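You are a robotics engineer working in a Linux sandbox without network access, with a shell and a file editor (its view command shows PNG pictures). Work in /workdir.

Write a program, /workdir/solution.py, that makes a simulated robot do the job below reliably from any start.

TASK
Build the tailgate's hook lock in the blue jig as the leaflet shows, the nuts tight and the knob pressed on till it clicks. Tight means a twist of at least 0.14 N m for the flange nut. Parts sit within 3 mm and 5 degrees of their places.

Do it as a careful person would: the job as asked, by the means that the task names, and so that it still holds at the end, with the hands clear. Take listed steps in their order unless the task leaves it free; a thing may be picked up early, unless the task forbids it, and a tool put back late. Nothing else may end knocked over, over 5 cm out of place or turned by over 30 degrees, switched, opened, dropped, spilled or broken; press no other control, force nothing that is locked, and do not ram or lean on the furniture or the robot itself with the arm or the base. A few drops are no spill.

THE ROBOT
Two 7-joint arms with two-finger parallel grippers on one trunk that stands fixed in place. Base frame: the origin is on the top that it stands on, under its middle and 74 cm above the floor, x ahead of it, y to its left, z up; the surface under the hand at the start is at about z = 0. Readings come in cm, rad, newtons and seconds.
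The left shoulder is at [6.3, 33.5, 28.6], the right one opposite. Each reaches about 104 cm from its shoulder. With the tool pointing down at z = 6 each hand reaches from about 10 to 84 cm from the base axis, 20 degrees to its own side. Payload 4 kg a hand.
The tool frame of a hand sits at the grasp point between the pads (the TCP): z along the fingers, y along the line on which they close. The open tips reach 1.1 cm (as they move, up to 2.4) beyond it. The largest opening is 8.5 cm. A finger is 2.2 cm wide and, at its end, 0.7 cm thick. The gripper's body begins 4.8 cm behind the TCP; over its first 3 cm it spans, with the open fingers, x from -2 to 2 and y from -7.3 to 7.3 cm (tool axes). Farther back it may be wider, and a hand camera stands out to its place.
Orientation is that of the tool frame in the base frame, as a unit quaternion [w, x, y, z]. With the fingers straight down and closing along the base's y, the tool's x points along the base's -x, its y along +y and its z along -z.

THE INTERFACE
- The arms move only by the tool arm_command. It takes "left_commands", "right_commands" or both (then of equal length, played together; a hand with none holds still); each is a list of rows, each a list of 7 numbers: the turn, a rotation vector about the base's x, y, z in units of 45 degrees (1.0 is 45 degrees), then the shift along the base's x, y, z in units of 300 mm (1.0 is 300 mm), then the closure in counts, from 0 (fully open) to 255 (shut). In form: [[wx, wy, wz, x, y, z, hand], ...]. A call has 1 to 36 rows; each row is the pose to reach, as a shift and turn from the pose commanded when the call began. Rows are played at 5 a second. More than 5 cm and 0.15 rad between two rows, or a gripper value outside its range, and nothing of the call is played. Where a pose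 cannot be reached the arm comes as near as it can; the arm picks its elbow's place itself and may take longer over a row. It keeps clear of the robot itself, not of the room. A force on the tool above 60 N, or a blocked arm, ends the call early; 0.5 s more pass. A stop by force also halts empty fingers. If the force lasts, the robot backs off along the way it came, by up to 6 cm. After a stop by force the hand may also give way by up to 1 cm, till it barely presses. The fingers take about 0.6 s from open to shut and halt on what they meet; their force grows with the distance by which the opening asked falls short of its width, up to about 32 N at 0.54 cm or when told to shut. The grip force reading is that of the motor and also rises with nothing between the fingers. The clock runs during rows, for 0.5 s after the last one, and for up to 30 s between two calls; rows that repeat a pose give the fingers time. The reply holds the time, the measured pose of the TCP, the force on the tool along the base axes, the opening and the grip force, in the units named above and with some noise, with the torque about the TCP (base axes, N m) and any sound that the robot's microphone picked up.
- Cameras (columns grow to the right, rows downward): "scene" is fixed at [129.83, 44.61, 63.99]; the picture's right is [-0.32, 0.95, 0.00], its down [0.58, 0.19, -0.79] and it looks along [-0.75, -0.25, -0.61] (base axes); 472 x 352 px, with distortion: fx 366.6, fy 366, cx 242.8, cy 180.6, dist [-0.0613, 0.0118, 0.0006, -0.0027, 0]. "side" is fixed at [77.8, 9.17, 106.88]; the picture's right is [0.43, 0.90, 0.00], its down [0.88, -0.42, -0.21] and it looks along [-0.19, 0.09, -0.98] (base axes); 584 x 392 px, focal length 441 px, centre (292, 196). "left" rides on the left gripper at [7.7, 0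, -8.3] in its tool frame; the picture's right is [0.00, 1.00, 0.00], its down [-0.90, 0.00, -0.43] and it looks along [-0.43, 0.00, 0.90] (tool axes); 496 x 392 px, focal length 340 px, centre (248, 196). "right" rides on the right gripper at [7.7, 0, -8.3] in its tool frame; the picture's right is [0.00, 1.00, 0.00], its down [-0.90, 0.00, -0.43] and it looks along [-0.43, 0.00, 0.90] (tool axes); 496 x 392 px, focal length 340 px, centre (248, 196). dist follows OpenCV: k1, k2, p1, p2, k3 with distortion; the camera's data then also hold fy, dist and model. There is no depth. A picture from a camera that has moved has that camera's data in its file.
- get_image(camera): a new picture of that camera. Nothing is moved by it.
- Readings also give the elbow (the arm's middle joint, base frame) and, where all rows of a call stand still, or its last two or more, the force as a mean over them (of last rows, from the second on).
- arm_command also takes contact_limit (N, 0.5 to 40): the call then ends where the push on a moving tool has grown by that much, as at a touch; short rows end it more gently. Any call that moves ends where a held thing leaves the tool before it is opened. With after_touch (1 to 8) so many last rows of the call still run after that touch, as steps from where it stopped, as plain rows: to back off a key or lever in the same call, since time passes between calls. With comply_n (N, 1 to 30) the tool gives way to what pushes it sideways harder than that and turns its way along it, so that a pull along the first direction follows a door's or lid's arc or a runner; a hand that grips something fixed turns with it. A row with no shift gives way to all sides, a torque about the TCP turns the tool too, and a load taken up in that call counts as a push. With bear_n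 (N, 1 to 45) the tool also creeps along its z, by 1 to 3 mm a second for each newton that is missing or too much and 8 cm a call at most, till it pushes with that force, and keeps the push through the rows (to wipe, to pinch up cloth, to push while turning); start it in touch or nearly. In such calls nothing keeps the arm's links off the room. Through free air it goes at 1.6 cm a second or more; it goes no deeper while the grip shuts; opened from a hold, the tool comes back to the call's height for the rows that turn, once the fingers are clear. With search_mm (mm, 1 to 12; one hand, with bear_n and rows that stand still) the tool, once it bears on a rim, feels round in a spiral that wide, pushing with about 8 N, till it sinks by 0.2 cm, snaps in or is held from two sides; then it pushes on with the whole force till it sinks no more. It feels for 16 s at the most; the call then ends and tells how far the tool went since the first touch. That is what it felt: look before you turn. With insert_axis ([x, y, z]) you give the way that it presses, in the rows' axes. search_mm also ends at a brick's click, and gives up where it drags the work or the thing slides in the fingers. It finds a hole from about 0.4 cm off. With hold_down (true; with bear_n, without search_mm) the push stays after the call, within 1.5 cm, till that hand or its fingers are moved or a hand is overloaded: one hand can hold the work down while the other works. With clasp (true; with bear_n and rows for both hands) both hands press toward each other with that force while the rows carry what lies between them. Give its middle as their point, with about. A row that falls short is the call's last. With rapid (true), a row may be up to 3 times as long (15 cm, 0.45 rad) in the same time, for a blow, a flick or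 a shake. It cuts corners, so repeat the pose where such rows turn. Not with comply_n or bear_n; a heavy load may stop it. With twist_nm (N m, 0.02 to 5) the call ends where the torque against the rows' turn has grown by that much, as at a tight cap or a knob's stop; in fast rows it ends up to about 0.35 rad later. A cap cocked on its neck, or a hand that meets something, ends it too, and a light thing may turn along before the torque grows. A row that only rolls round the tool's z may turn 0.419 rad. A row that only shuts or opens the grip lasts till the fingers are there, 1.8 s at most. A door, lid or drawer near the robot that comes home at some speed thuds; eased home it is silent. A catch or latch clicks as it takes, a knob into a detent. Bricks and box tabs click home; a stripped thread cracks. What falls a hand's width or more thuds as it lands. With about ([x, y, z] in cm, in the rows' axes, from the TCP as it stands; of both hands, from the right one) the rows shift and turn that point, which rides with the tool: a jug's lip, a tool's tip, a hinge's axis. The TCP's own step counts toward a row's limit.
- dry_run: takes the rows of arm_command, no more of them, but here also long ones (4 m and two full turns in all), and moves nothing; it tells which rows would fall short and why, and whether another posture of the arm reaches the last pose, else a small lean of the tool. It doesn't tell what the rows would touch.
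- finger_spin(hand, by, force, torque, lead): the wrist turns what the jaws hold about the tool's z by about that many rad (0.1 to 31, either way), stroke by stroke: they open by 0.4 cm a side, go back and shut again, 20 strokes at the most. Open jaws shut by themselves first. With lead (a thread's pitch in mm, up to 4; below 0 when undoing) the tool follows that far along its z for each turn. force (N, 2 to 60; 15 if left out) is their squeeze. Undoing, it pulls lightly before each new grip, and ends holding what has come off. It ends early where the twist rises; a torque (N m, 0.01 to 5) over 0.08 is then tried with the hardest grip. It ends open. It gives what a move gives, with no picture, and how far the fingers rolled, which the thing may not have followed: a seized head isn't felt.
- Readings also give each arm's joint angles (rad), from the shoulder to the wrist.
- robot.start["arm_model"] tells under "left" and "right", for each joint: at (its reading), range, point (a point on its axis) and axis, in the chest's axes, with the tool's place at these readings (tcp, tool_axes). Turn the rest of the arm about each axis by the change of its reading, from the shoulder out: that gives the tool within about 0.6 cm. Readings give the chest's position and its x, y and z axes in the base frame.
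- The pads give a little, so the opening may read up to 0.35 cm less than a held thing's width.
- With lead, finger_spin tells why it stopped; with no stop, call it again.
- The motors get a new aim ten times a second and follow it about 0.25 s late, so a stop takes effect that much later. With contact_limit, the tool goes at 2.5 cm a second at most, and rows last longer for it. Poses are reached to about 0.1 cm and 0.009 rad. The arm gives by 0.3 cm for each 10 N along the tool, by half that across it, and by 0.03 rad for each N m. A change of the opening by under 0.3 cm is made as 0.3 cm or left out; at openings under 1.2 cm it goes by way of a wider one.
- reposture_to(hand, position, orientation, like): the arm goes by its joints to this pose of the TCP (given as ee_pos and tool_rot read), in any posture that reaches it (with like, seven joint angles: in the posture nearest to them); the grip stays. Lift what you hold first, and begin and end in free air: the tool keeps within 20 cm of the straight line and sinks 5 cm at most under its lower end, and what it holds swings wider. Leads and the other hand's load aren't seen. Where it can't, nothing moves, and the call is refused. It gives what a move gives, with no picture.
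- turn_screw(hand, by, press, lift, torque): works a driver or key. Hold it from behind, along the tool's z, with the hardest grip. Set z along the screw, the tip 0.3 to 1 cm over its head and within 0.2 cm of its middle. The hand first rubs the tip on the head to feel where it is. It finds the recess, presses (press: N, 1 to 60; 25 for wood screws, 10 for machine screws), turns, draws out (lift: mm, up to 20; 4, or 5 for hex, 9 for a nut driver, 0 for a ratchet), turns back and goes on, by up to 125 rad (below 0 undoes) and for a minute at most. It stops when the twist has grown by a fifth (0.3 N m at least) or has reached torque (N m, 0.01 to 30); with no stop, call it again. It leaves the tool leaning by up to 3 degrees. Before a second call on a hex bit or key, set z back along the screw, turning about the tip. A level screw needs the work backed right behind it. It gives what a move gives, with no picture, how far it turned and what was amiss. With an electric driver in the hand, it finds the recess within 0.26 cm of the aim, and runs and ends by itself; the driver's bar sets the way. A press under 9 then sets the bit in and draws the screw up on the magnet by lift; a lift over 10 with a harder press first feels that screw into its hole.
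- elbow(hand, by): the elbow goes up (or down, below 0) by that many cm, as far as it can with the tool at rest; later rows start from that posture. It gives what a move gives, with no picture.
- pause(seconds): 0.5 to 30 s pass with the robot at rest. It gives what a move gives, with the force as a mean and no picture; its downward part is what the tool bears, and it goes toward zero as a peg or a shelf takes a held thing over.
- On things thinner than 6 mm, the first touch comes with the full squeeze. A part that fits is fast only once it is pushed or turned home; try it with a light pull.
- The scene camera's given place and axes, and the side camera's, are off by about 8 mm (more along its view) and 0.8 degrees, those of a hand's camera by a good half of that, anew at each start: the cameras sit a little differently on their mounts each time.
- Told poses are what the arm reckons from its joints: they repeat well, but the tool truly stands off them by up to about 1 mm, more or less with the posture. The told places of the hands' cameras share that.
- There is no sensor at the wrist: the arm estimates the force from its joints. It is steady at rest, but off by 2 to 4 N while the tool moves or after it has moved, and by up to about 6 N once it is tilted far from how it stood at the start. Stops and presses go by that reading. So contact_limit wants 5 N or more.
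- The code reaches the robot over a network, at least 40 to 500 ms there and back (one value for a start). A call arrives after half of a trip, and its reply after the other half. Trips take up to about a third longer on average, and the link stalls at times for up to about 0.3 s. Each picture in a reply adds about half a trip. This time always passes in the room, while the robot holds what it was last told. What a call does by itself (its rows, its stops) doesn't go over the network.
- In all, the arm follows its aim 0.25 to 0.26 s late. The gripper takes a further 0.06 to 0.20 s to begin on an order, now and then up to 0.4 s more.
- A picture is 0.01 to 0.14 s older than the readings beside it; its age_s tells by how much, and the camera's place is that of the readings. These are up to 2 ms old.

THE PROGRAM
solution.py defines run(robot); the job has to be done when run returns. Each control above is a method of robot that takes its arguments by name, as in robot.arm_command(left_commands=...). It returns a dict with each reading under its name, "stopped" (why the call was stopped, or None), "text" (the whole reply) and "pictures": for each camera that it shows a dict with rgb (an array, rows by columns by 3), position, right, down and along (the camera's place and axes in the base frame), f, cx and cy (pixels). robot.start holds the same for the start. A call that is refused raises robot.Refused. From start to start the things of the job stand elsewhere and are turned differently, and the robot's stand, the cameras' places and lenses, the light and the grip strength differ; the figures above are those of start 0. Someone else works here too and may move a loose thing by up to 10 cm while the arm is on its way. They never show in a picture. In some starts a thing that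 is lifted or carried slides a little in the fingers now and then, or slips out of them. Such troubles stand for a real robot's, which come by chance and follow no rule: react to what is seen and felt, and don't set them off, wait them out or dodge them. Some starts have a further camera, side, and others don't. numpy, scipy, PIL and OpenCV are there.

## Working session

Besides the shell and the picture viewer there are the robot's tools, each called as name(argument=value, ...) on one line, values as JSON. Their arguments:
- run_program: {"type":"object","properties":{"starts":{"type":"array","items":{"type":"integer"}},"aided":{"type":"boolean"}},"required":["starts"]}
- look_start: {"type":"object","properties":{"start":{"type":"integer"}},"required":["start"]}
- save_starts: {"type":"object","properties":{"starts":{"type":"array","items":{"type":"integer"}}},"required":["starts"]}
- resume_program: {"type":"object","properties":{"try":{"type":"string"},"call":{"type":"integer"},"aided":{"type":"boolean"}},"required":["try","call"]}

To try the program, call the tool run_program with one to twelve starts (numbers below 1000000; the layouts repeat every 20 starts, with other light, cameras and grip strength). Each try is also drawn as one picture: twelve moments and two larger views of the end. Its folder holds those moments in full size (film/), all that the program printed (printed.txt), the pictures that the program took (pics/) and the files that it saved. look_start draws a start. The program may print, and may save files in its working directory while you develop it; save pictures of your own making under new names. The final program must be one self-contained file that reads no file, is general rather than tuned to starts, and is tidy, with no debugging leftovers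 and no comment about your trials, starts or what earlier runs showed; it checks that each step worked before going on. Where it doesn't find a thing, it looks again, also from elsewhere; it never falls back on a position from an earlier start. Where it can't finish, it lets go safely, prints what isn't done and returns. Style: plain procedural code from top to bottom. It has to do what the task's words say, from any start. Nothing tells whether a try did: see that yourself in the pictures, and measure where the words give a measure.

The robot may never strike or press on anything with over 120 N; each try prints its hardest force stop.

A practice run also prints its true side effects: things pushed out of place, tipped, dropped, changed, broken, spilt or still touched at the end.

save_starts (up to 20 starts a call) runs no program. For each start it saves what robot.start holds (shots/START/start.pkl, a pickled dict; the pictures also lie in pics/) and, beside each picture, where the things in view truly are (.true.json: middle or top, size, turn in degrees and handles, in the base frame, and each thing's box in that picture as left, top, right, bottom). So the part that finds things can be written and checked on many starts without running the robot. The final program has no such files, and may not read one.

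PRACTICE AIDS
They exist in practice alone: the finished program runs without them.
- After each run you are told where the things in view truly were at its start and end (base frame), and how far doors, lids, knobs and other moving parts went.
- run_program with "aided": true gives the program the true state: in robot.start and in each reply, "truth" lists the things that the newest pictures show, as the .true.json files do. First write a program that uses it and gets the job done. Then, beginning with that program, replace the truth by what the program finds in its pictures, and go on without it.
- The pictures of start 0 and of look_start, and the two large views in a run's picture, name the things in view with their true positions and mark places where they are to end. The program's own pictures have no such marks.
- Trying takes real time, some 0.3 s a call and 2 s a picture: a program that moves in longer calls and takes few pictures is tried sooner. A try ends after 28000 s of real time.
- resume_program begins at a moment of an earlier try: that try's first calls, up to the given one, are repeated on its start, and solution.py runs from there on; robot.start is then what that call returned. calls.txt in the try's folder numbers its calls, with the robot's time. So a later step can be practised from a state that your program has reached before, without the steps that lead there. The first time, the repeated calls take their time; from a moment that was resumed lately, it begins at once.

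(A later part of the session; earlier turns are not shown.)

```bash
cd /workdir && cat src/e_look.py src/g_run.py dev.py x_survey.py build.py shapes_dev.py mont.py
```

```text
# ---------------------------------------------------------------- Colours

# Bounds on log(red / green), log(blue / green) and log(green), each less that of the table's wood.
COLOURS = {
    "steel": ((-0.38, 0.1, -1.3), (-0.04, 0.52, 9)),
    "black": ((-0.38, 0.0, -9), (0.1, 0.55, -0.3)),
    "white": ((-0.38, 0.1, 0.1), (-0.04, 0.52, 9)),
    "gold": ((-0.2, -9, -1.6), (0.45, -0.26, 9)),
    "brown": ((0.08, -0.5, -2), (0.45, -0.06, 9)),
    "blue": ((-1.2, 0.46, -1.2), (-0.28, 1.2, 9)),
    "red": ((0.5, -0.5, -9), (9, 0.6, 9)),
    "green": ((-9, -0.6, -9), (-0.45, 0.42, 9)),
}


def tints(image):
    red, green, blue = np.moveaxis(np.log(np.maximum(image, 0) + 4), -1, 0)
    return np.stack([red - green, blue - green, green], -1)


def table_grid(step):
    return np.stack(np.meshgrid(np.arange(15, 95, step), np.arange(-38, 38, step), 0.0), -1).reshape(-1, 3)


def wood_tint(views):
    found = []
    for view in views:
        pixels = project(view, table_grid(1.0))
        column, row = pixels[in_picture(view, pixels)].T.astype(int)
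        found.append(tints(view.image[row, column]))
    found = np.vstack(found)
    return np.median(found[(found[:, 1] < -0.15) & (found[:, 2] > 3.3)], 0)


def coloured(view, colour):
    low, high = COLOURS[colour]
    tint = tints(view.image) - view.wood
    return ((tint > low) & (tint < high)).all(-1)


def find_by_colour(colour, corners, views, poses):
    """The pose at which a four-cornered face has the colour along its border and nothing beside it has."""
    middle = corners.mean(0)
    border = np.linspace(corners, np.roll(corners, 1, 0), 13)[1:-1].reshape(-1, 3)
    inward = unit(middle - (corners + np.roll(corners, 1, 0)) / 2)
    step = np.tile(inward, (11, 1)) * 0.6
    points, sign = apply(poses, np.vstack([border + step, border - step])), np.repeat([1, -1], len(border))
    score = np.zeros(len(poses))
    for view in views:
        mask = cv2.GaussianBlur(coloured(view, colour).astype(np.float32), (0, 0), 1)
        pixels = project(view, points)
        seen = in_picture(view, pixels)
        pixels = np.where(seen[..., None], pixels + 0.5, 0).astype(int)
        score += (seen * (mask[pixels[..., 1], pixels[..., 0]] - 0.5)) @ sign
    return poses[np.argmax(score)], score.max() / len(border)


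def pose_grid(xs, ys, yaws):
    x, y, yaw = (values.ravel() for values in np.meshgrid(xs, ys, yaws))
    return frame(np.c_[x, y, np.full(len(x), S.table)], about(2, yaw))


def poses_round(pose, reach, turn, count=9):
    span = np.linspace(-1, 1, count)
    return pose_grid(pose[0, 3] + reach * span, pose[1, 3] + reach * span, yaw_of(pose) + turn * span)


# ---------------------------------------------------------------- Taking pictures

def make_view(picture):
    """A picture without its lens's distortion, with the camera's pose as told."""
    centre, focal = np.array([picture["cx"], picture["cy"]]) - 0.5, picture["f"]
    rgb = picture["rgb"]
    if "dist" in picture:
        lens, ideal = (np.array([[focal, 0, centre[0]], [0, fy, centre[1]], [0, 0, 1]]) for fy in (picture.get("fy", focal), focal))
        rgb = cv2.undistort(rgb, lens, np.array(picture["dist"], float), None, ideal)
    axes = Rotation.from_matrix(np.c_[picture["right"], picture["down"], picture["along"]]).as_matrix()
    return SimpleNamespace(image=cv2.GaussianBlur(rgb.astype(np.float32), (0, 0), 0.6), focal=focal, centre=centre,
                           camera=frame(picture["position"], axes), blockers=[])


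def snap():
    """A picture from the hand camera."""
    view = make_view(S.robot.get_image(camera=S.hand)["pictures"][S.hand])
    S.slips.append(change(view.camera, tool() @ MOUNT))  # the camera's told pose is off by a steady amount
    view.told, view.opening, view.wood = view.camera, opening(), S.wood
    return placed(view)


def placed(view):
    view.tool = nudged(view.told, np.median(S.slips, 0)) @ inv(MOUNT)
    view.camera = view.tool @ S.mount
    view.blockers = solids(finger_solids(view.opening), view.tool)
    return view


def cheapest(costs, extra_cost, batch=60):
    """The index with the least cost, and that cost; extra_cost is dear and is asked for as few as can be."""
    order, best, least = np.argsort(costs), None, np.inf
    for first in range(0, len(order), batch):
        group = order[first:first + batch]
        group = group[costs[group] < least]
        if not len(group):
            break
        total = costs[group] + extra_cost(group)
        if total.min() < least:
            best, least = group[np.argmin(total)], total.min()
    return best, least


def strain(margin):
    """The cost of a posture near the joints' limits."""
    return np.where(margin > 0.06, 8 * np.maximum(0, 0.4 - margin) ** 2, np.inf)


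def joint_distance(joints, others):
    return norm((joints - others) * (1.5, 1.5, 1, 1.5, 1, 1, 0.7), axis=-1)


def look_at(point, distance, like=None, unlike=(), subject=None, slant=0.25):
    """Takes a picture of a point, from a posture near the pose like and from other sides than the views unlike."""
    yaw, lean, aside, stretch = (values.ravel() for values in np.meshgrid(
        np.arange(24) * np.pi / 12, np.radians([-40, -27, -14, 0, 13, 26, 40, 55]), (-0.2, 0, 0.2), (1, 1.3, 1.7)))
    turn = attitude(yaw, lean)
    if like is not None:
        turn[lean == 0] = about(2, wrap(yaw[lean == 0]) / 3) @ like[:3, :3]
    ray = np.einsum("nij,nj->ni", turn @ S.mount[:3, :3], unit(np.c_[aside, 0 * aside - 0.08, 0 * aside + 1]))
    eyes = point - ray * distance * stretch[:, None]
    poses = frame(eyes - turn @ S.mount[:3, 3], turn)
    joints, margin = joints_for(poses)
    wanted = reading("joint angles") if like is None else joints_for(like)[0]
    steep = np.arccos(-ray[:, 2])
    costs = (strain(margin) + joint_distance(joints, wanted) * (0.4 if like is None else 1) + 0.15 * joint_distance(joints, reading("joint angles"))
             + 2 * np.maximum(0, steep - slant) ** 2 + 1.5 * (stretch - 1) + abs(aside))
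    for view in unlike:
        costs += 12 * np.maximum(0, 0.36 - norm(ray - unit(point - view.camera[:3, 3]), axis=1))
    blockers = obstacles(subject)

    def in_the_way(group):
        covered = [hidden(point[None] + 0.3 * UP, eye, blockers)[0] for eye in eyes[group]]
        return np.where(free_room(poses[group]) > 1.2, 3.0 * np.array(covered), np.inf)

    best, _ = cheapest(costs, in_the_way, 20)
    return [snap()] if best is not None and travel(poses[best]) else []


# ---------------------------------------------------------------- Setting up

def new_thing(kind, pose):
    thing = SimpleNamespace(kind=kind, pose=pose, built=False)
    S.things.append(thing)
    return thing


def place_furniture(views, coarse):
    """Finds the jig and the leaflet by their colours; tells whether both were seen."""
    top = np.array([[-15, -6.8, 1], [15, -6.8, 1], [15, 6.8, 1], [-15, 6.8, 1.0]])
    sheet = S.shapes["leaflet"].corners[[0, 4, 6, 2]]
    if coarse:
        S.jig.pose = find_by_colour("blue", top, views, pose_grid(np.arange(25, 80), np.arange(-30, 31), np.arange(24) * np.pi / 24))[0]
        facing = 0 if S.jig.pose[1, 3] < 0 else np.pi
        S.leaflet.pose = find_by_colour("white", sheet, views, pose_grid(np.arange(30, 75), np.arange(-22, 23), facing + np.linspace(-0.5, 0.5, 21)))[0]
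    scores = []
    for thing, colour, corners in ((S.jig, "blue", top), (S.leaflet, "white", sheet)):
        for reach, turn in ((5, 0.15), (1.2, 0.04), (0.3, 0.01)):
            thing.pose, score = find_by_colour(colour, corners, views, poses_round(thing.pose, reach, turn, 13))
        scores.append(score)
    return min(scores) > 0.25


def fixed_views(pictures):
    views = [make_view(picture) for name, picture in pictures.items() if name in ("scene", "side")]
    for view in views:
        view.wood = wood_tint([view])
    return views


def rest_other_arm():
    """Lifts the idle arm over the leaflet and draws it back to its own side."""
    other = "right" if S.hand == "left" else "left"
    pose = tool(other)
    return (glide(frame((*pose[:2, 3], 43), pose[:3, :3]), hand=other)
            and glide(frame((46, -27 * S.side, 43), pose[:3, :3]), hand=other))


def pad_shape(width):
    tip, y = tip_at(width) + 0.02, width / 2 + 0.04
    pad = slab([(x, z, 0.5) for x in (-0.6, 0.6) for z in (tip - 0.5, tip - 3.25)], y, y + 0.67)[:, [0, 2, 1]]
    pads = shape([pad, pad * (1, -1, 1)], spacing=0.15)
    pads.edges = pads.edges[pads.edges[:, 0, 2] > tip - 2.6]
    return pads


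def calibrate(views):
    """Finds how the hand camera sits on its mount, from the jig's edges and the finger pads."""
    pads, plate = pad_shape(views[0].opening), shape([box(-15, 15, -6.8, 6.8, 0.98, 1)], spacing=0.5)
    slack = (5, 5, 0.1, 1e-5, 1e-5, 0.1, 0.3, 0.3, 0.3, 0.01, 0.01, 0.01)
    masks = [[cv2.GaussianBlur(np.repeat(200 * mask[..., None], 3, 2).astype(np.float32), (0, 0), 1)
              for mask in (coloured(view, "blue"), coloured(view, "black"))] for view in views]
    for reach in (20, 12, 7, 4, 3, 2, 1.5, 1.5):
        found = []
        for view, (blue, black) in zip(views, masks):
            placed(view)
            rough = reach > 3
            outer = SimpleNamespace(**{**vars(view), "image": blue if rough else view.image})
            points, directions = outline(plate if rough else S.shapes["jig"], S.jig.pose, outer)
            offset, slope, weight = seek_edges(outer, points, directions, reach)
            lever = np.cross(points - view.camera[:3, 3], slope)
            found.append(np.c_[slope, np.cross(points - S.jig.pose[:3, 3], slope), -slope @ view.tool[:3, :3], -lever @ view.tool[:3, :3], offset, weight])
            inner = SimpleNamespace(**{**vars(view), "image": black if rough else view.image, "camera": S.mount, "blockers": []})
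            rows = contour(pads, S.mount[:3, 3])
            rows = rows[np.einsum("nd,nkd->nk", S.mount[:3, 3] - rows[:, 0], rows[:, 2:]).min(1) < 0]
            points, directions = visible(pads, np.eye(4), inner, rows, ())
            offset, slope, weight = seek_edges(inner, points, directions, reach)
            found.append(np.c_[0 * slope, 0 * slope, -slope, -np.cross(points - S.mount[:3, 3], slope), offset, 0.3 * weight])
        found = np.vstack(found)
        drift = np.r_[0, 0, S.jig.pose[2, 3], 0, 0, 0, change(MOUNT, S.mount)]
        step = solve(found[:, :12], found[:, 12], found[:, 13], reach, slack, drift)
        S.jig.pose, S.mount = nudged(S.jig.pose, step[:6]), nudged(S.mount, step[6:])
        if reach == 4:
            turned = [S.jig.pose, S.jig.pose @ flat(0, 0, 0, np.pi)]
            S.jig.pose = max(turned, key=lambda pose: support(S.shapes["jig"], pose, views))
    S.table = S.jig.pose[2, 3]
    return support(S.shapes["jig"], S.jig.pose, [placed(view) for view in views]) > 0.5


def view_jig():
    """Pictures of the jig from all round, near and far."""
    views, middle = [], S.jig.pose[:3, 3]
    outward = np.arctan2(*(middle - shoulder())[1::-1])
    for along, yaw, lean, distance in ((-9, -135, 5, 21), (9, -90, 0, 28), (9, -45, 25, 19), (0, 0, 25, 36),
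                                       (-8, 0, -10, 24), (-9, 45, 20, 19), (0, 90, 30, 30), (9, 135, 5, 21)):
        turn = attitude(outward + np.radians(yaw), np.radians(lean))
        eye = middle + (along, 0, 1) - turn @ MOUNT[:3, 2] * distance
        pose = frame(eye - turn @ MOUNT[:3, 3], turn)
        if joints_for(pose)[1] > 0.06 and free_room(pose[None])[0] > 1.5 and travel(pose):
            views.append(snap())
    return views


def view_table(shift=0.0):
    """Pictures that cover the table on the jig's side."""
    spots = [(92, 28), (92, 2), (74, 8), (72, 30), (50, 30), (48, 6), (28, 28), (26, 4), (14, -4), (4, 14), (10, 22), (16, 34)]
    return [view for x, y in spots for view in look_at(np.array([x + shift, (y - shift) * S.side, S.table]), 33)]


def set_up(robot):
    vars(S).clear()
    vars(S).update(robot=robot, reply=robot.start, shapes=make_shapes(), things=[], held=None, closure=0, table=0.0,
                   mount=MOUNT, slips=[], wood=None)
    S.jig, S.leaflet = new_thing("jig", np.eye(4)), new_thing("leaflet", np.eye(4))
    seen = place_furniture(fixed_views(robot.start["pictures"]), True)
    S.side = 1 if S.jig.pose[1, 3] > 0 else -1
    S.hand, S.own = "left" if S.side > 0 else "right", own_solids()
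    S.home = frame((42, 24 * S.side, 24), attitude(0, 0))
    return seen


def survey():
    rest_other_arm()
    views = view_jig()
    S.wood = wood_tint(views)
    for view in views:
        view.wood = S.wood
    place_furniture(views, False)
    ok = calibrate(views)
    print("calibrated", ok, len(views), S.jig.pose[:3, 3], yaw_of(S.jig.pose), change(MOUNT, S.mount), support(S.shapes["jig"], S.jig.pose, views))
    views += view_table()
    place_furniture(views, False)
    return views
import pickle, time, copy, os
np.set_printoptions(precision=3, suppress=True, linewidth=200)
LOG = []
def log(*a):
    with open('log.txt', 'a') as f: print(*a, file=f)
class Spy:
    def __init__(s, robot, n=0): s.r = robot; s.start = robot.start; s.Refused = robot.Refused; s.n = n
    def __getattr__(s, name):
        def call(**kw):
            s.n += 1
            try: r = getattr(s.r, name)(**kw)
            except s.Refused as e:
                log(s.n, name, 'REFUSED', str(e)[:200]); raise
            h = getattr(S, 'hand', 'left')
            if name == 'get_image': log(s.n, 'image', kw['camera']); return r
            rows = kw.get(h + '_commands'); opt = {k: v for k, v in kw.items() if 'commands' not in k and k not in ('hand', 'orientation', 'like', 'position')}
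            d = f"{len(rows)}r d={np.array(rows[-1][3:6]) * 30} w={np.array(rows[-1][:3]) * np.pi / 4} g={rows[-1][6]}" if rows else ''
            if h + '_ee_pos' in r:
                log(s.n, f"t={r['t']}", name[:6], d, opt or '', '->', r[h + '_ee_pos'], 'F', r[h + '_ft_force'], 'op', r[h + '_opening'], r[h + '_gripper_force'], r['stopped'] or '')
            LOG.append((s.n, name, kw, {k: v for k, v in r.items() if k not in ('pictures', 'truth')}))
            return r
        return call
def slim(v):
    d = {k: x for k, x in vars(v).items() if k not in ('image', 'blockers')}; d['rgb'] = np.clip(v.image * 2 + .5, 0, 511).astype(np.uint16); return d
def state(): return {k: v for k, v in vars(S).items() if k not in ('robot', 'shapes', 'reply')}
def run(robot):
    t0 = time.time(); seen = set_up(Spy(robot)); print(seen, S.jig.pose[:2, 3], S.leaflet.pose[:2, 3], yaw_of(S.leaflet.pose), time.time() - t0)
    views = survey(); print(len(views), S.leaflet.pose[:2, 3], yaw_of(S.leaflet.pose), time.time() - t0, time.process_time())
    pickle.dump((state(), [slim(v) for v in views]), open('survey.pkl', 'wb')); pickle.dump(LOG, open('calls.pkl', 'wb'))
import sys,glob
src=''.join(open(f).read() for f in sorted(glob.glob('/workdir/src/[a-y]_*.py')))
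open('/workdir/core.py','w').write(src)
for f in sys.argv[1:]: src+='\n\n'+open(f).read()
open('/workdir/solution.py','w').write(src)
# parametric shapes for measuring
exec(open('/workdir/src/a_base.py').read()); exec(open('/workdir/src/c_see.py').read())
import pickle
from mont import mont
from lib0 import rmat
MOUNT=frame((7.7,0,-8.35),Rotation.from_euler('xyz',(-25.5,0,90),degrees=True).as_matrix())
def tip_of(w): return 1.1+np.sqrt(5.75**2-(w/2-.57)**2)-4.4
def hand_pieces(w,g=0.):
    t,y=tip_of(w),w/2;out=[]
    for s in(1,-1):
        m=np.array([1,s,1])
        out+=[box(-1.1-g,1.1+g,y-g,y+.7+g,t-3.8,t+g)*m,box(-.95-g,.95+g,y,y+1.35+g,t-4,t-.6+g)*m,
              np.r_[box(-1.4-g,1.4+g,y+.1-g,y+1.6+g,t-5,t-3.7+g),box(-1.6-g,1.6+g,y,y+3.1+g,t-5.6,t-4.4+g),box(-2,2,.6,7.3,-9.5,-7.6)]*m]
    return out
def mkview(pic,mount=MOUNT,h=None):
    h=pic['hand'];r=pic['r'];cam=frame(pic['position'],Rotation.from_matrix(np.c_[pic['right'],pic['down'],pic['along']]).as_matrix())
    tool=frame(r[h+'_ee_pos'],cam[:3,:3]@MOUNT[:3,:3].T)
    pcs=hand_pieces(r[h+'_opening'],.2);hb=SimpleNamespace(pieces=pcs,planes=[planes_of(p) for p in pcs])
    return SimpleNamespace(tool=tool,told=cam,camera=tool@mount,focal=pic['f'],centre=np.array([pic['cx'],pic['cy']])-.5,rgb=pic['rgb'],image=cv2.GaussianBlur(pic['rgb'].astype(np.float32),(0,0),.6),blockers=solids(hb,tool),tag=pic['tag'],r=r)
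def draw(v,ms,s=2,crop=None,gain=1.5,bl=()):
    im=cv2.resize(cv2.convertScaleAbs(v.rgb[...,::-1],alpha=gain),None,fx=s,fy=s,interpolation=cv2.INTER_CUBIC)
    for m,T in ms:
        P,_=outline(m,T,v,bl)
        for u in (project(v,P)+.5)*s-.5: cv2.circle(im,(int(u[0]*8),int(u[1]*8)),5,(255,0,255),-1,cv2.LINE_AA,3)
    if crop is not None:
        u=project(v,np.array(crop[0],float));w=crop[1];x,y=int(np.clip(u[0]-w,0,496-2*w)),int(np.clip(u[1]-w,0,392-2*w));im=im[y*s:(y+2*w)*s,x*s:(x+2*w)*s]
    return im
RUNS={'004_start0':flat(50.1,15.77,0,np.pi),'005_start12':flat(50.1,-15.77,0,0),'005_start15':flat(50.1,15.77,0,np.pi),'006_start5':flat(50.1,15.77,0,np.pi)}
def loadviews(run):
    P=[p for p in pickle.load(open(f'/workdir/runs/{run}/pics.pkl','rb')) if p['tag']!='hand']
    V=[mkview(p) for p in P];h=P[0]['hand']
    tw=rot(np.mean([turn_of(rmat(v.r[h+'_tool_rot'])@v.tool[:3,:3].T) for v in V],0))
    sh=np.mean([apply(frame(v.r[h+'_ee_pos'],tw@v.tool[:3,:3]),MOUNT[:3,3])-v.told[:3,3] for v in V],0)
    for v,p in zip(V,P): v.tool=frame(v.told[:3,3]+sh,tw@v.told[:3,:3])@inv(MOUNT);v.camera=v.tool@MOUNT;v.truth=p.get('truth')
    return V
def calib(V,J,m,mount=MOUNT,reaches=(20,12,6,3,2,1.5,1.5),zs=.05):
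    B=[SimpleNamespace(**{**vars(v),'image':cv2.GaussianBlur(np.repeat(200*(v.image[...,2:]>1.25*v.image[...,:1]+4),3,2).astype(np.float32),(0,0),1)}) for v in V]
    plate=shape([box(-15,15,-6.8,6.8,.98,1)],spacing=.5)
    for reach in reaches:
        F=[]
        for v in (V if reach<6 else B):
            v.camera=v.tool@mount;P,T=outline(m if reach<6 else plate,J,v)
            off,G,w=seek_edges(v,P,T,reach);R=v.tool[:3,:3]
            F.append(np.c_[G,np.cross(P-J[:3,3],G),-G@R,-np.cross(P-v.camera[:3,3],G)@R,off,w])
        A=np.vstack(F);dr=np.r_[0,0,J[2,3],turn_of(J[:3,:3]@about(2,-yaw_of(J))),change(MOUNT,mount)]
        d=solve(A[:,:12],A[:,12],A[:,13],reach,[5,5,zs,1e-5,1e-5,.1,.3,.3,.3,.01,.01,.01],dr)
        J=nudged(J,d[:6]);mount=nudged(mount,d[6:])
    for v in V:v.camera=v.tool@mount
    return mount,J,[round(float(np.sqrt(np.average(np.minimum((f[:,12]-f[:,:12]@d)**2,1),weights=f[:,13]))),2) for f in F]
def ortho(v,T,x0,x1,y0,y1,z,res):
    X,Y=np.meshgrid(np.arange(x0,x1,res),np.arange(y1,y0,-res))
    return sample(v.rgb[...,::-1].copy(),project(v,apply(T,np.stack([X,Y,X*0+z],-1))))
def pfit(build,p,obs,free,slack,reaches=(4,3,2,1.5,1.5),ps=.3):
    """obs: list of [pose, views]; shape parameters by finite differences of nearest edge points"""
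    from scipy.spatial import cKDTree
    p=dict(p);p0=dict(p)
    for reach in reaches:
        m=build(SimpleNamespace(**p));ds=[]
        for k in free:
            e=.02;m2=build(SimpleNamespace(**{**p,k:p[k]+e}))
            f=lambda E:np.c_[E[:,0],.3*abs(E[:,1]),.3*(E[:,2]+E[:,3])]
            j=cKDTree(f(m2.edges)).query(f(m.edges))[1];d=(m2.edges[j,0]-m.edges[:,0])
            d-=m.edges[:,1]*(d*m.edges[:,1]).sum(1,keepdims=True);d[norm(d,axis=1)>4*e]=0;ds.append(d/e)
        ds=np.stack(ds,-1);tree=cKDTree(m.edges[:,0]);F=[];n=len(obs)
        for i,(T,V) in enumerate(obs):
            for v in V:
                P,D=outline(m,T,v)
                if not len(P):continue
                off,G,w=seek_edges(v,P,D,reach);j=tree.query(apply(inv(T),P))[1]
                A=np.zeros((len(P),6*n));A[:,6*i:6*i+6]=np.c_[G,np.cross(P-T[:3,3],G)]
                F.append(np.c_[A,np.einsum('nd,ndk->nk',G@T[:3,:3],ds[j]),off,w])
        A=np.vstack(F);d=solve(A[:,:-2],A[:,-2],A[:,-1],reach,np.r_[np.tile(slack,n),[ps]*len(free)],np.r_[np.zeros(6*n),[p[k]-p0[k] for k in free]])
        for i,o in enumerate(obs):o[0]=nudged(o[0],d[6*i:6*i+6])
        for k,x in zip(free,d[6*n:]):p[k]+=x
    r=A[:,-2]-A[:,:-2]@d
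    print('rms',np.sqrt(np.average(np.minimum(r**2,1),weights=A[:,-1])).round(2),{k:round(float(p[k]),3) for k in free})
    return p,build(SimpleNamespace(**p))
def pads(w,p=SimpleNamespace(dy=.04,dz=.02,hw=1.1,th=.67,rr=.5)):
    t=tip_of(w)+p.dz;y=w/2+p.dy
    s=slab([(sx*(p.hw-p.rr),z,p.rr) for sx in(1,-1) for z in(t-p.rr,t-3.75+p.rr)],y,y+p.th)[:,[0,2,1]]
    return shape([s,s*[1,-1,1]],spacing=.15)
def calib2(V,J,m,mount,reaches=(3,2,1.5,1.5),zs=1,fw=1,pp={}):
    pv=SimpleNamespace(**{**vars(V[0]),'blockers':[]});pd=pads(V[0].r[[k for k in('left','right') if (k=='left')==(J[1,3]>0)][0]+'_opening'],**pp)
    for reach in (8,5)+reaches:
        F=[]
        for v in V:
            v.camera=v.tool@mount;P,T=outline(m,J,v)
            off,G,w=seek_edges(v,P,T,min(reach,3));R=v.tool[:3,:3]
            F.append(np.c_[G,np.cross(P-J[:3,3],G),-G@R,-np.cross(P-v.camera[:3,3],G)@R,off,w])
        for v in V:
            pv.image=v.image;pv.camera=mount;P,T=outline(pd,np.eye(4),pv);k=P[:,2]>-1.5;P,T=P[k],T[k];off,G,w=seek_edges(pv,P,T,reach)
            F.append(np.c_[0*G,0*G,-G,-np.cross(P-mount[:3,3],G),off,w*fw])
        A=np.vstack(F);dr=np.r_[0,0,J[2,3],turn_of(J[:3,:3]@about(2,-yaw_of(J))),change(MOUNT,mount)]
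        d=solve(A[:,:12],A[:,12],A[:,13],reach,[5,5,zs,1e-5,1e-5,.1,.3,.3,.3,.01,.01,.01],dr)
        J=nudged(J,d[:6]);mount=nudged(mount,d[6:])
    for v in V:v.camera=v.tool@mount
    pv.camera=mount
    return mount,J,[round(float(np.sqrt(np.average(np.minimum((f[:,12]-f[:,:12]@d)**2,1),weights=f[:,13]))),2) for f in F],pv,pd
def allviews():
    C=pickle.load(open('/workdir/cal2.pkl','rb'));D={}
    for run,(mount,J) in C.items():
        D[run]=loadviews(run)
        for v in D[run]:v.camera=v.tool@mount
    return D,C
def truth(run,name):
    import json
    out={}
    for cam in('scene','side','left','right'):
        for t in json.load(open(f"/workdir/shots/{run.split('start')[1]}/pics/000_{cam}.true.json"))['things']:
            if t['name']==name:out[tuple(t['centre'])]=t
    return list(out.values())
def near(V,p,d=30):
    return [v for v in V if norm(v.camera[:3,3]-p)<d and in_picture(v,project(v,np.array(p,float)),40) and not hidden(np.array([p],float),v.camera[:3,3],v.blockers)[0]]
def fixedview(p):
    K=np.array([[p['f'],0,p['cx']-.5],[0,p.get('fy',p['f']),p['cy']-.5],[0,0,1]]);K2=K.copy();K2[1,1]=p['f']
    rgb=cv2.undistort(p['rgb'],K,np.array(p.get('dist',[0]*5),float),None,K2)
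    return SimpleNamespace(camera=frame(p['position'],np.c_[p['right'],p['down'],p['along']]),focal=p['f'],centre=K[:2,2],rgb=rgb,image=cv2.GaussianBlur(rgb.astype(np.float32),(0,0),.6),blockers=[])
import sys,cv2,numpy as np
def mont(files,out,cols=2,scale=1.0,labels=None):
    ims=[cv2.imread(f) if isinstance(f,str) else f for f in files]
    ims=[cv2.resize(i,None,fx=scale,fy=scale,interpolation=cv2.INTER_CUBIC) for i in ims]
    h=max(i.shape[0] for i in ims);w=max(i.shape[1] for i in ims)
    rows=(len(ims)+cols-1)//cols
    M=np.zeros((rows*h,cols*w,3),np.uint8)
    for k,i in enumerate(ims):
        r,c=divmod(k,cols);M[r*h:r*h+i.shape[0],c*w:c*w+i.shape[1]]=i
        lab=labels[k] if labels else (files[k][-28:] if isinstance(files[k],str) else '')
        cv2.putText(M,lab,(c*w+3,r*h+12),0,0.4,(0,255,0),1)
    cv2.imwrite(out,M)
if __name__=='__main__':
    mont(sys.argv[4:],sys.argv[1],int(sys.argv[2]),float(sys.argv[3]))
```

run_program(starts=[0,1,2,3,4,5], aided=true)

```text
start 0: the program ran to its end; ended at 90 s after 42 calls; force stops 0; side effects: none; picture: runs/008_start0/film.png
truly, at the start (base frame, cm): back plate middle [82.4, -2.2, 2.8], turned 140.0 degrees; lock hook middle [88.6, 16.7, 0.5], turned -33.0 degrees; lock lever middle [84.0, 30.6, 1.4], turned 149.0 degrees; link bar middle [70.0, 22.5, 0.4], turned 111.0 degrees; pivot bush middle [36.1, 32.9, 1.7], turned 175.0 degrees; thrust washer middle [51.0, 31.5, 1.4], turned 180.0 degrees; spacer collar middle [39.8, 36.2, 0.9], turned -83.0 degrees; link pin middle [27.5, 33.0, 3.9], turned 180.0 degrees; pivot bush middle [41.4, 24.6, 1.7], turned 140.0 degrees; thrust washer middle [45.0, 31.5, 1.4], turned 180.0 degrees; spacer collar middle [8.2, 11.0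, 0.9], turned 162.0 degrees; link pin middle [22.0, 33.0, 3.9], turned -180.0 degrees; rubber buffer middle [55.3, 4.6, 1.7], turned -59.0 degrees; cover plate middle [23.6, 16.3, 1.2], turned -176.0 degrees; safety pin middle [12.4, 20.2, 0.8], turned 0.0 degrees; flange nut middle [56.5, 26.0, 0.7], turned -85.0 degrees
truly, at the end (base frame, cm): back plate middle [82.4, -2.2, 2.8], turned 140.0 degrees; lock hook middle [88.6, 16.7, 0.5], turned -33.0 degrees; lock lever middle [84.0, 30.6, 1.4], turned 149.0 degrees; link bar middle [70.0, 22.5, 0.4], turned 111.0 degrees; pivot bush middle [36.1, 32.9, 1.7], turned 175.0 degrees; thrust washer middle [51.0, 31.5, 1.4], turned 180.0 degrees; spacer collar middle [39.8, 36.2, 0.9], turned -83.0 degrees; link pin middle [27.5, 33.0, 3.9], turned 180.0 degrees; pivot bush middle [41.4, 24.6, 1.7], turned 140.0 degrees; thrust washer middle [45.0, 31.5, 1.4], turned 180.0 degrees; spacer collar middle [8.2, 11.0, 0.9], turned 162.0 degrees; link pin middle [22.0, 33.0, 3.9], turned -180.0 degrees; rubber buffer middle [55.3, 4.6, 1.7], turned -59.0 degrees; cover plate middle [23.6, 16.3, 1.2], turned -176.0 degrees; safety pin middle [12.4, 20.2, 0.8], turned 0.0 degrees; flange nut middle [56.5, 26.0, 0.7], turned -85.0 degrees
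True [49.6   15.467] [49.333 -2.15 ] -3.1165926535897936 6.25170373916626
calibrated True 8 [50.012 15.838 -0.012] 3.141363082518372 [-0.094  0.4   -0.378 -0.007 -0.006 -0.001] 0.9322352313963824
20 [49.367 -1.55 ] -3.109925986923127 97.85609006881714 11.004293352

start 1: the program ran to its end; ended at 87 s after 45 calls; force stops 0; side effects: none; picture: runs/008_start1/film.png
truly, at the start (base frame, cm): back plate middle [19.9, -9.0, 2.8], turned 29.0 degrees; lock hook middle [32.2, -31.9, 0.5], turned 155.0 degrees; lock lever middle [18.0, -25.6, 1.4], turned -81.0 degrees; link bar middle [63.6, -38.4, 0.4], turned -8.0 degrees; pivot bush middle [62.3, -3.7, 1.7], turned 140.0 degrees; thrust washer middle [49.0, -31.5, 1.4], turned 0.0 degrees; spacer collar middle [60.4, -29.1, 0.9], turned -56.0 degrees; link pin middle [72.5, -33.0, 3.9], turned 0.0 degrees; pivot bush middle [61.4, -33.5, 1.7], turned 107.0 degrees; thrust washer middle [54.5, -31.1, 1.4], turned -2.0 degrees; spacer collar middle [100.1, -24.7, 0.9], turned -17.0 degrees; link pin middle [78.0, -33.0, 3.9], turned 0.0 degrees; rubber buffer middle [32.7, -19.9, 1.7], turned -72.0 degrees; cover plate middle [77.5, -11.9, 1.2], turned -166.0 degrees; safety pin middle [92.5, -26.3, 0.8], turned 89.0 degrees; flange nut middle [65.7, -27.1, 0.7], turned 72.0 degrees
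truly, at the end (base frame, cm): back plate middle [19.9, -9.0, 2.8], turned 29.0 degrees; lock hook middle [32.2, -31.9, 0.5], turned 155.0 degrees; lock lever middle [18.0, -25.6, 1.4], turned -81.0 degrees; link bar middle [63.6, -38.4, 0.4], turned -8.0 degrees; pivot bush middle [62.3, -3.7, 1.7], turned 140.0 degrees; thrust washer middle [49.0, -31.5, 1.4], turned 0.0 degrees; spacer collar middle [60.4, -29.1, 0.9], turned -56.0 degrees; link pin middle [72.5, -33.0, 3.9], turned 0.0 degrees; pivot bush middle [61.4, -33.5, 1.7], turned 107.0 degrees; thrust washer middle [54.5, -31.1, 1.4], turned -2.0 degrees; spacer collar middle [100.1, -24.7, 0.9], turned -17.0 degrees; link pin middle [78.0, -33.0, 3.9], turned 0.0 degrees; rubber buffer middle [32.7, -19.9, 1.7], turned -72.0 degrees; cover plate middle [77.5, -11.9, 1.2], turned -166.0 degrees; safety pin middle [92.5, -26.3, 0.8], turned 89.0 degrees; flange nut middle [65.7, -27.1, 0.7], turned 72.0 degrees
True [ 49.65 -15.9 ] [53.05  5.25] -0.13333333333333333 4.383105754852295
calibrated True 8 [ 49.977 -15.878  -0.021] 0.00013326257714743944 [ 0.38  -0.114 -0.255 -0.002 -0.006  0.005] 0.9312661087821134
20 [52.7   4.95] -0.1316666666666667 84.38532376289368 10.692637226

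start 2: the program ran to its end; ended at 85 s after 42 calls; force stops 0; side effects: none; picture: runs/008_start2/film.png
truly, at the start (base frame, cm): back plate middle [85.1, 2.5, 2.8], turned -151.0 degrees; lock hook middle [82.9, 18.8, 0.5], turned 174.0 degrees; lock lever middle [92.1, 32.6, 1.4], turned -56.0 degrees; link bar middle [60.6, 30.5, 0.4], turned 91.0 degrees; pivot bush middle [11.9, 3.8, 1.7], turned -165.0 degrees; thrust washer middle [50.8, 31.0, 1.4], turned 179.0 degrees; spacer collar middle [4.9, 7.0, 0.9], turned -35.0 degrees; pivot bush middle [33.9, 11.7, 1.7], turned 45.0 degrees; thrust washer middle [44.8, 31.1, 1.4], turned -180.0 degrees; spacer collar middle [24.0, 0.0, 0.9], turned -143.0 degrees; rubber buffer middle [6.9, 23.5, 1.7], turned 135.0 degrees; cover plate middle [22.2, 8.2, 1.2], turned 178.0 degrees; safety pin middle [27.1, 18.5, 0.8], turned -120.0 degrees; flange nut middle [34.5, 1.4, 0.7], turned 105.0 degrees; flange nut middle [33.9, 26.2, 0.7], turned 171.0 degrees; flange nut middle [47.2, 3.8, 0.7], turned -83.0 degrees
truly, at the end (base frame, cm): back plate middle [85.1, 2.5, 2.8], turned -151.0 degrees; lock hook middle [82.9, 18.8, 0.5], turned 174.0 degrees; lock lever middle [92.1, 32.6, 1.4], turned -56.0 degrees; link bar middle [60.6, 30.5, 0.4], turned 91.0 degrees; pivot bush middle [11.9, 3.8, 1.7], turned -165.0 degrees; thrust washer middle [50.8, 31.0, 1.4], turned 179.0 degrees; spacer collar middle [4.9, 7.0, 0.9], turned -35.0 degrees; link pin middle [27.5, 33.0, 3.9], turned 180.0 degrees; pivot bush middle [33.9, 11.7, 1.7], turned 45.0 degrees; thrust washer middle [44.8, 31.1, 1.4], turned -180.0 degrees; spacer collar middle [24.0, 0.0, 0.9], turned -143.0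 degrees; link pin middle [22.0, 33.0, 3.9], turned -180.0 degrees; rubber buffer middle [6.9, 23.5, 1.7], turned 135.0 degrees; cover plate middle [22.2, 8.2, 1.2], turned 178.0 degrees; safety pin middle [27.1, 18.5, 0.8], turned -120.0 degrees; flange nut middle [34.5, 1.4, 0.7], turned 105.0 degrees
True [49.7  15.45] [51.1 -6.2] -3.114925986923127 5.729393005371094
calibrated True 8 [50.074 15.814  0.017] -3.140517204858426 [ 0.142 -0.168  0.121  0.004 -0.004 -0.001] 0.9215457718852941
20 [51.033 -5.8  ] -3.1065926535897943 95.96553444862366 10.921945327

start 3: the program ran to its end; ended at 91 s after 45 calls; force stops 0; side effects: none; picture: runs/008_start3/film.png
truly, at the start (base frame, cm): back plate middle [15.6, -19.7, 2.8], turned -177.0 degrees; lock hook middle [38.2, -31.3, 0.5], turned -178.0 degrees; lock lever middle [24.8, -33.7, 1.4], turned 7.0 degrees; link bar middle [46.4, -0.3, 0.4], turned -118.0 degrees; pivot bush middle [44.1, -8.1, 1.7], turned 83.0 degrees; thrust washer middle [49.5, -32.1, 1.4], turned 0.0 degrees; spacer collar middle [100.2, -28.1, 0.9], turned -137.0 degrees; link pin middle [72.5, -33.0, 3.9], turned 0.0 degrees; pivot bush middle [64.8, -3.2, 1.7], turned 151.0 degrees; thrust washer middle [55.1, -31.2, 1.4], turned 5.0 degrees; spacer collar middle [65.9, -36.3, 0.9], turned -46.0 degrees; link pin middle [78.0, -33.0, 3.9], turned 0.0 degrees; rubber buffer middle [47.9, -7.8, 1.7], turned -53.0 degrees; cover plate middle [80.6, -9.5, 1.2], turned 95.0 degrees; safety pin middle [87.4, -28.5, 0.8], turned 67.0 degrees; flange nut middle [71.2, -19.0, 0.7], turned -146.0 degrees
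truly, at the end (base frame, cm): back plate middle [15.6, -19.7, 2.8], turned -177.0 degrees; lock hook middle [38.2, -31.3, 0.5], turned -178.0 degrees; lock lever middle [24.8, -33.7, 1.4], turned 7.0 degrees; link bar middle [46.4, -0.3, 0.4], turned -118.0 degrees; pivot bush middle [44.1, -8.1, 1.7], turned 83.0 degrees; thrust washer middle [49.5, -32.1, 1.4], turned 0.0 degrees; spacer collar middle [100.2, -28.1, 0.9], turned -137.0 degrees; link pin middle [72.5, -33.0, 3.9], turned 0.0 degrees; pivot bush middle [64.8, -3.2, 1.7], turned 151.0 degrees; thrust washer middle [55.1, -31.2, 1.4], turned 5.0 degrees; spacer collar middle [65.9, -36.3, 0.9], turned -46.0 degrees; link pin middle [78.0, -33.0, 3.9], turned 0.0 degrees; rubber buffer middle [47.9, -7.8, 1.7], turned -53.0 degrees; cover plate middle [80.6, -9.5, 1.2], turned 95.0 degrees; safety pin middle [87.4, -28.5, 0.8], turned 67.0 degrees; flange nut middle [71.2, -19.0, 0.7], turned -146.0 degrees
True [ 47.4  -12.95] [53.433  6.683] -0.0049999999999999906 4.965778827667236
calibrated True 8 [ 49.977 -15.894  -0.005] 0.00019167240146824685 [ 0.285  0.006 -0.291  0.009  0.003 -0.009] 0.8969753865139245
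20 [53.083  5.9  ] 1.214306433183765e-17 99.1572539806366 11.330108028

start 4: the program ran to its end; ended at 68 s after 42 calls; force stops 0; side effects: none; picture: runs/008_start4/film.png
truly, at the start (base frame, cm): back plate middle [95.5, 7.2, 2.8], turned 179.0 degrees; lock hook middle [82.8, 19.1, 0.5], turned -11.0 degrees; lock lever middle [83.7, 31.8, 1.4], turned -102.0 degrees; link bar middle [68.5, 0.3, 0.4], turned 12.0 degrees; pivot bush middle [47.3, 26.4, 1.7], turned 135.0 degrees; thrust washer middle [56.2, 31.2, 1.4], turned -177.0 degrees; spacer collar middle [15.0, 34.8, 0.9], turned 32.0 degrees; link pin middle [32.5, 33.0, 3.9], turned 180.0 degrees; pivot bush middle [22.1, 22.0, 1.7], turned 168.0 degrees; thrust washer middle [50.0, 31.5, 1.4], turned 180.0 degrees; spacer collar middle [43.2, 31.7, 0.9], turned -41.0 degrees; link pin middle [27.0, 33.0, 3.9], turned -180.0 degrees; rubber buffer middle [53.1, -0.4, 1.7], turned -53.0 degrees; cover plate middle [22.9, 8.2, 1.2], turned 46.0 degrees; safety pin middle [35.7, 21.2, 0.8], turned -163.0 degrees; flange nut middle [8.6, 12.4, 0.7], turned -146.0 degrees
truly, at the end (base frame, cm): back plate middle [95.5, 7.2, 2.8], turned 179.0 degrees; lock hook middle [82.8, 19.1, 0.5], turned -11.0 degrees; lock lever middle [83.7, 31.8, 1.4], turned -102.0 degrees; link bar middle [68.5, 0.3, 0.4], turned 12.0 degrees; pivot bush middle [47.3, 26.4, 1.7], turned 135.0 degrees; thrust washer middle [56.2, 31.2, 1.4], turned -177.0 degrees; spacer collar middle [15.0, 34.8, 0.9], turned 32.0 degrees; link pin middle [32.5, 33.0, 3.9], turned 180.0 degrees; pivot bush middle [22.1, 22.0, 1.7], turned 168.0 degrees; thrust washer middle [50.0, 31.5, 1.4],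 turned 180.0 degrees; spacer collar middle [43.2, 31.7, 0.9], turned -41.0 degrees; link pin middle [27.0, 33.0, 3.9], turned -180.0 degrees; rubber buffer middle [53.1, -0.4, 1.7], turned -53.0 degrees; cover plate middle [22.9, 8.2, 1.2], turned 46.0 degrees; safety pin middle [35.7, 21.2, 0.8], turned -163.0 degrees; flange nut middle [8.6, 12.4, 0.7], turned -146.0 degrees
True [55.483 17.817] [57.15 -3.8 ] 3.136592653589793 6.896804332733154
calibrated True 8 [54.995 15.78  -0.01 ] 3.1403365439190702 [-0.117  0.115  0.277 -0.005 -0.011  0.005] 0.9372721256698342
20 [55.933 -6.2  ] 3.129925986923126 79.7806122303009 11.014798282

start 5: the program ran to its end; ended at 83 s after 42 calls; force stops 0; side effects: none; picture: runs/008_start5/film.png
truly, at the start (base frame, cm): back plate middle [81.6, 1.7, 2.8], turned -159.0 degrees; lock hook middle [77.2, 22.8, 0.5], turned -112.0 degrees; lock lever middle [90.3, 29.5, 1.4], turned 68.0 degrees; link bar middle [59.1, 34.5, 0.4], turned -123.0 degrees; pivot bush middle [22.0, 9.5, 1.7], turned -169.0 degrees; thrust washer middle [51.0, 31.5, 1.4], turned 180.0 degrees; spacer collar middle [40.6, 27.3, 0.9], turned 178.0 degrees; link pin middle [27.5, 33.0, 3.9], turned 180.0 degrees; pivot bush middle [33.2, 27.5, 1.7], turned 134.0 degrees; thrust washer middle [45.2, 31.4, 1.4], turned 172.0 degrees; spacer collar middle [36.6, 31.9, 0.9], turned -14.0 degrees; link pin middle [22.0, 33.0, 3.9], turned -180.0 degrees; rubber buffer middle [46.4, 37.3, 1.7], turned -114.0 degrees; cover plate middle [16.1, -4.4, 1.2], turned -160.0 degrees; safety pin middle [15.0, 12.9, 0.8], turned 139.0 degrees; flange nut middle [19.2, 27.3, 0.7], turned -141.0 degrees
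truly, at the end (base frame, cm): back plate middle [81.6, 1.7, 2.8], turned -159.0 degrees; lock hook middle [77.2, 22.8, 0.5], turned -112.0 degrees; lock lever middle [90.3, 29.5, 1.4], turned 68.0 degrees; link bar middle [59.1, 34.5, 0.4], turned -123.0 degrees; pivot bush middle [22.0, 9.5, 1.7], turned -169.0 degrees; thrust washer middle [51.0, 31.5, 1.4], turned 180.0 degrees; spacer collar middle [40.6, 27.3, 0.9], turned 178.0 degrees; link pin middle [27.5, 33.0, 3.9], turned 180.0 degrees; pivot bush middle [33.2, 27.5, 1.7], turned 134.0 degrees; thrust washer middle [45.2, 31.4, 1.4], turned 172.0 degrees; spacer collar middle [36.6, 31.9, 0.9], turned -14.0 degrees; link pin middle [22.0, 33.0, 3.9], turned -180.0 degrees; rubber buffer middle [46.4, 37.3, 1.7], turned -114.0 degrees; cover plate middle [16.1, -4.4, 1.2], turned -160.0 degrees; safety pin middle [15.0, 12.9, 0.8], turned 139.0 degrees; flange nut middle [19.2, 27.3, 0.7], turned -141.0 degrees
True [47.1   15.617] [49.85  -3.617] 3.1199259869231266 4.850177526473999
calibrated True 8 [50.022 15.866 -0.015] -3.1407436892751575 [-0.218  0.361  0.307 -0.007  0.005 -0.007] 0.9208437794802563
20 [50.1   -3.467] 3.101592653589793 84.37437462806702 11.280199803
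```

```bash
cd /workdir && ls -la --time-style=full-iso runs/008_start*/survey.pkl && ls runs/008_start0 runs/008_start0/pics | head -50
```

```text
-rw-r--r-- 1 agent agent 23350334 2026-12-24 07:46:13.335514277 +0000 runs/008_start0/survey.pkl
-rw-r--r-- 1 agent agent 23350338 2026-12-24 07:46:25.467513732 +0000 runs/008_start1/survey.pkl
-rw-r--r-- 1 agent agent 23350334 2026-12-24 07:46:12.455514316 +0000 runs/008_start2/survey.pkl
-rw-r--r-- 1 agent agent 23350338 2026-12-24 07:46:11.775514347 +0000 runs/008_start3/survey.pkl
-rw-r--r-- 1 agent agent 23350334 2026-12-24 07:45:54.023515144 +0000 runs/008_start4/survey.pkl
-rw-r--r-- 1 agent agent 23350334 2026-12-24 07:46:22.083513884 +0000 runs/008_start5/survey.pkl
runs/008_start0:
calls.pkl
calls.txt
film
film.png
log.txt
pics
printed.txt
solution.py
survey.pkl

runs/008_start0/pics:
000_left.json
000_left.png
000_right.json
000_right.png
000_scene.json
000_scene.png
000_side.json
000_side.png
006_left.json
006_left.png
008_left.json
008_left.png
011_left.json
011_left.png
014_left.json
014_left.png
016_left.json
016_left.png
019_left.json
019_left.png
021_left.json
021_left.png
024_left.json
024_left.png
027_left.json
027_left.png
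029_left.json
029_left.png
031_left.json
031_left.png
034_left.json
034_left.png
037_left.json
037_left.png
039_left.json
039_left.png
042_left.json
042_left.png
```

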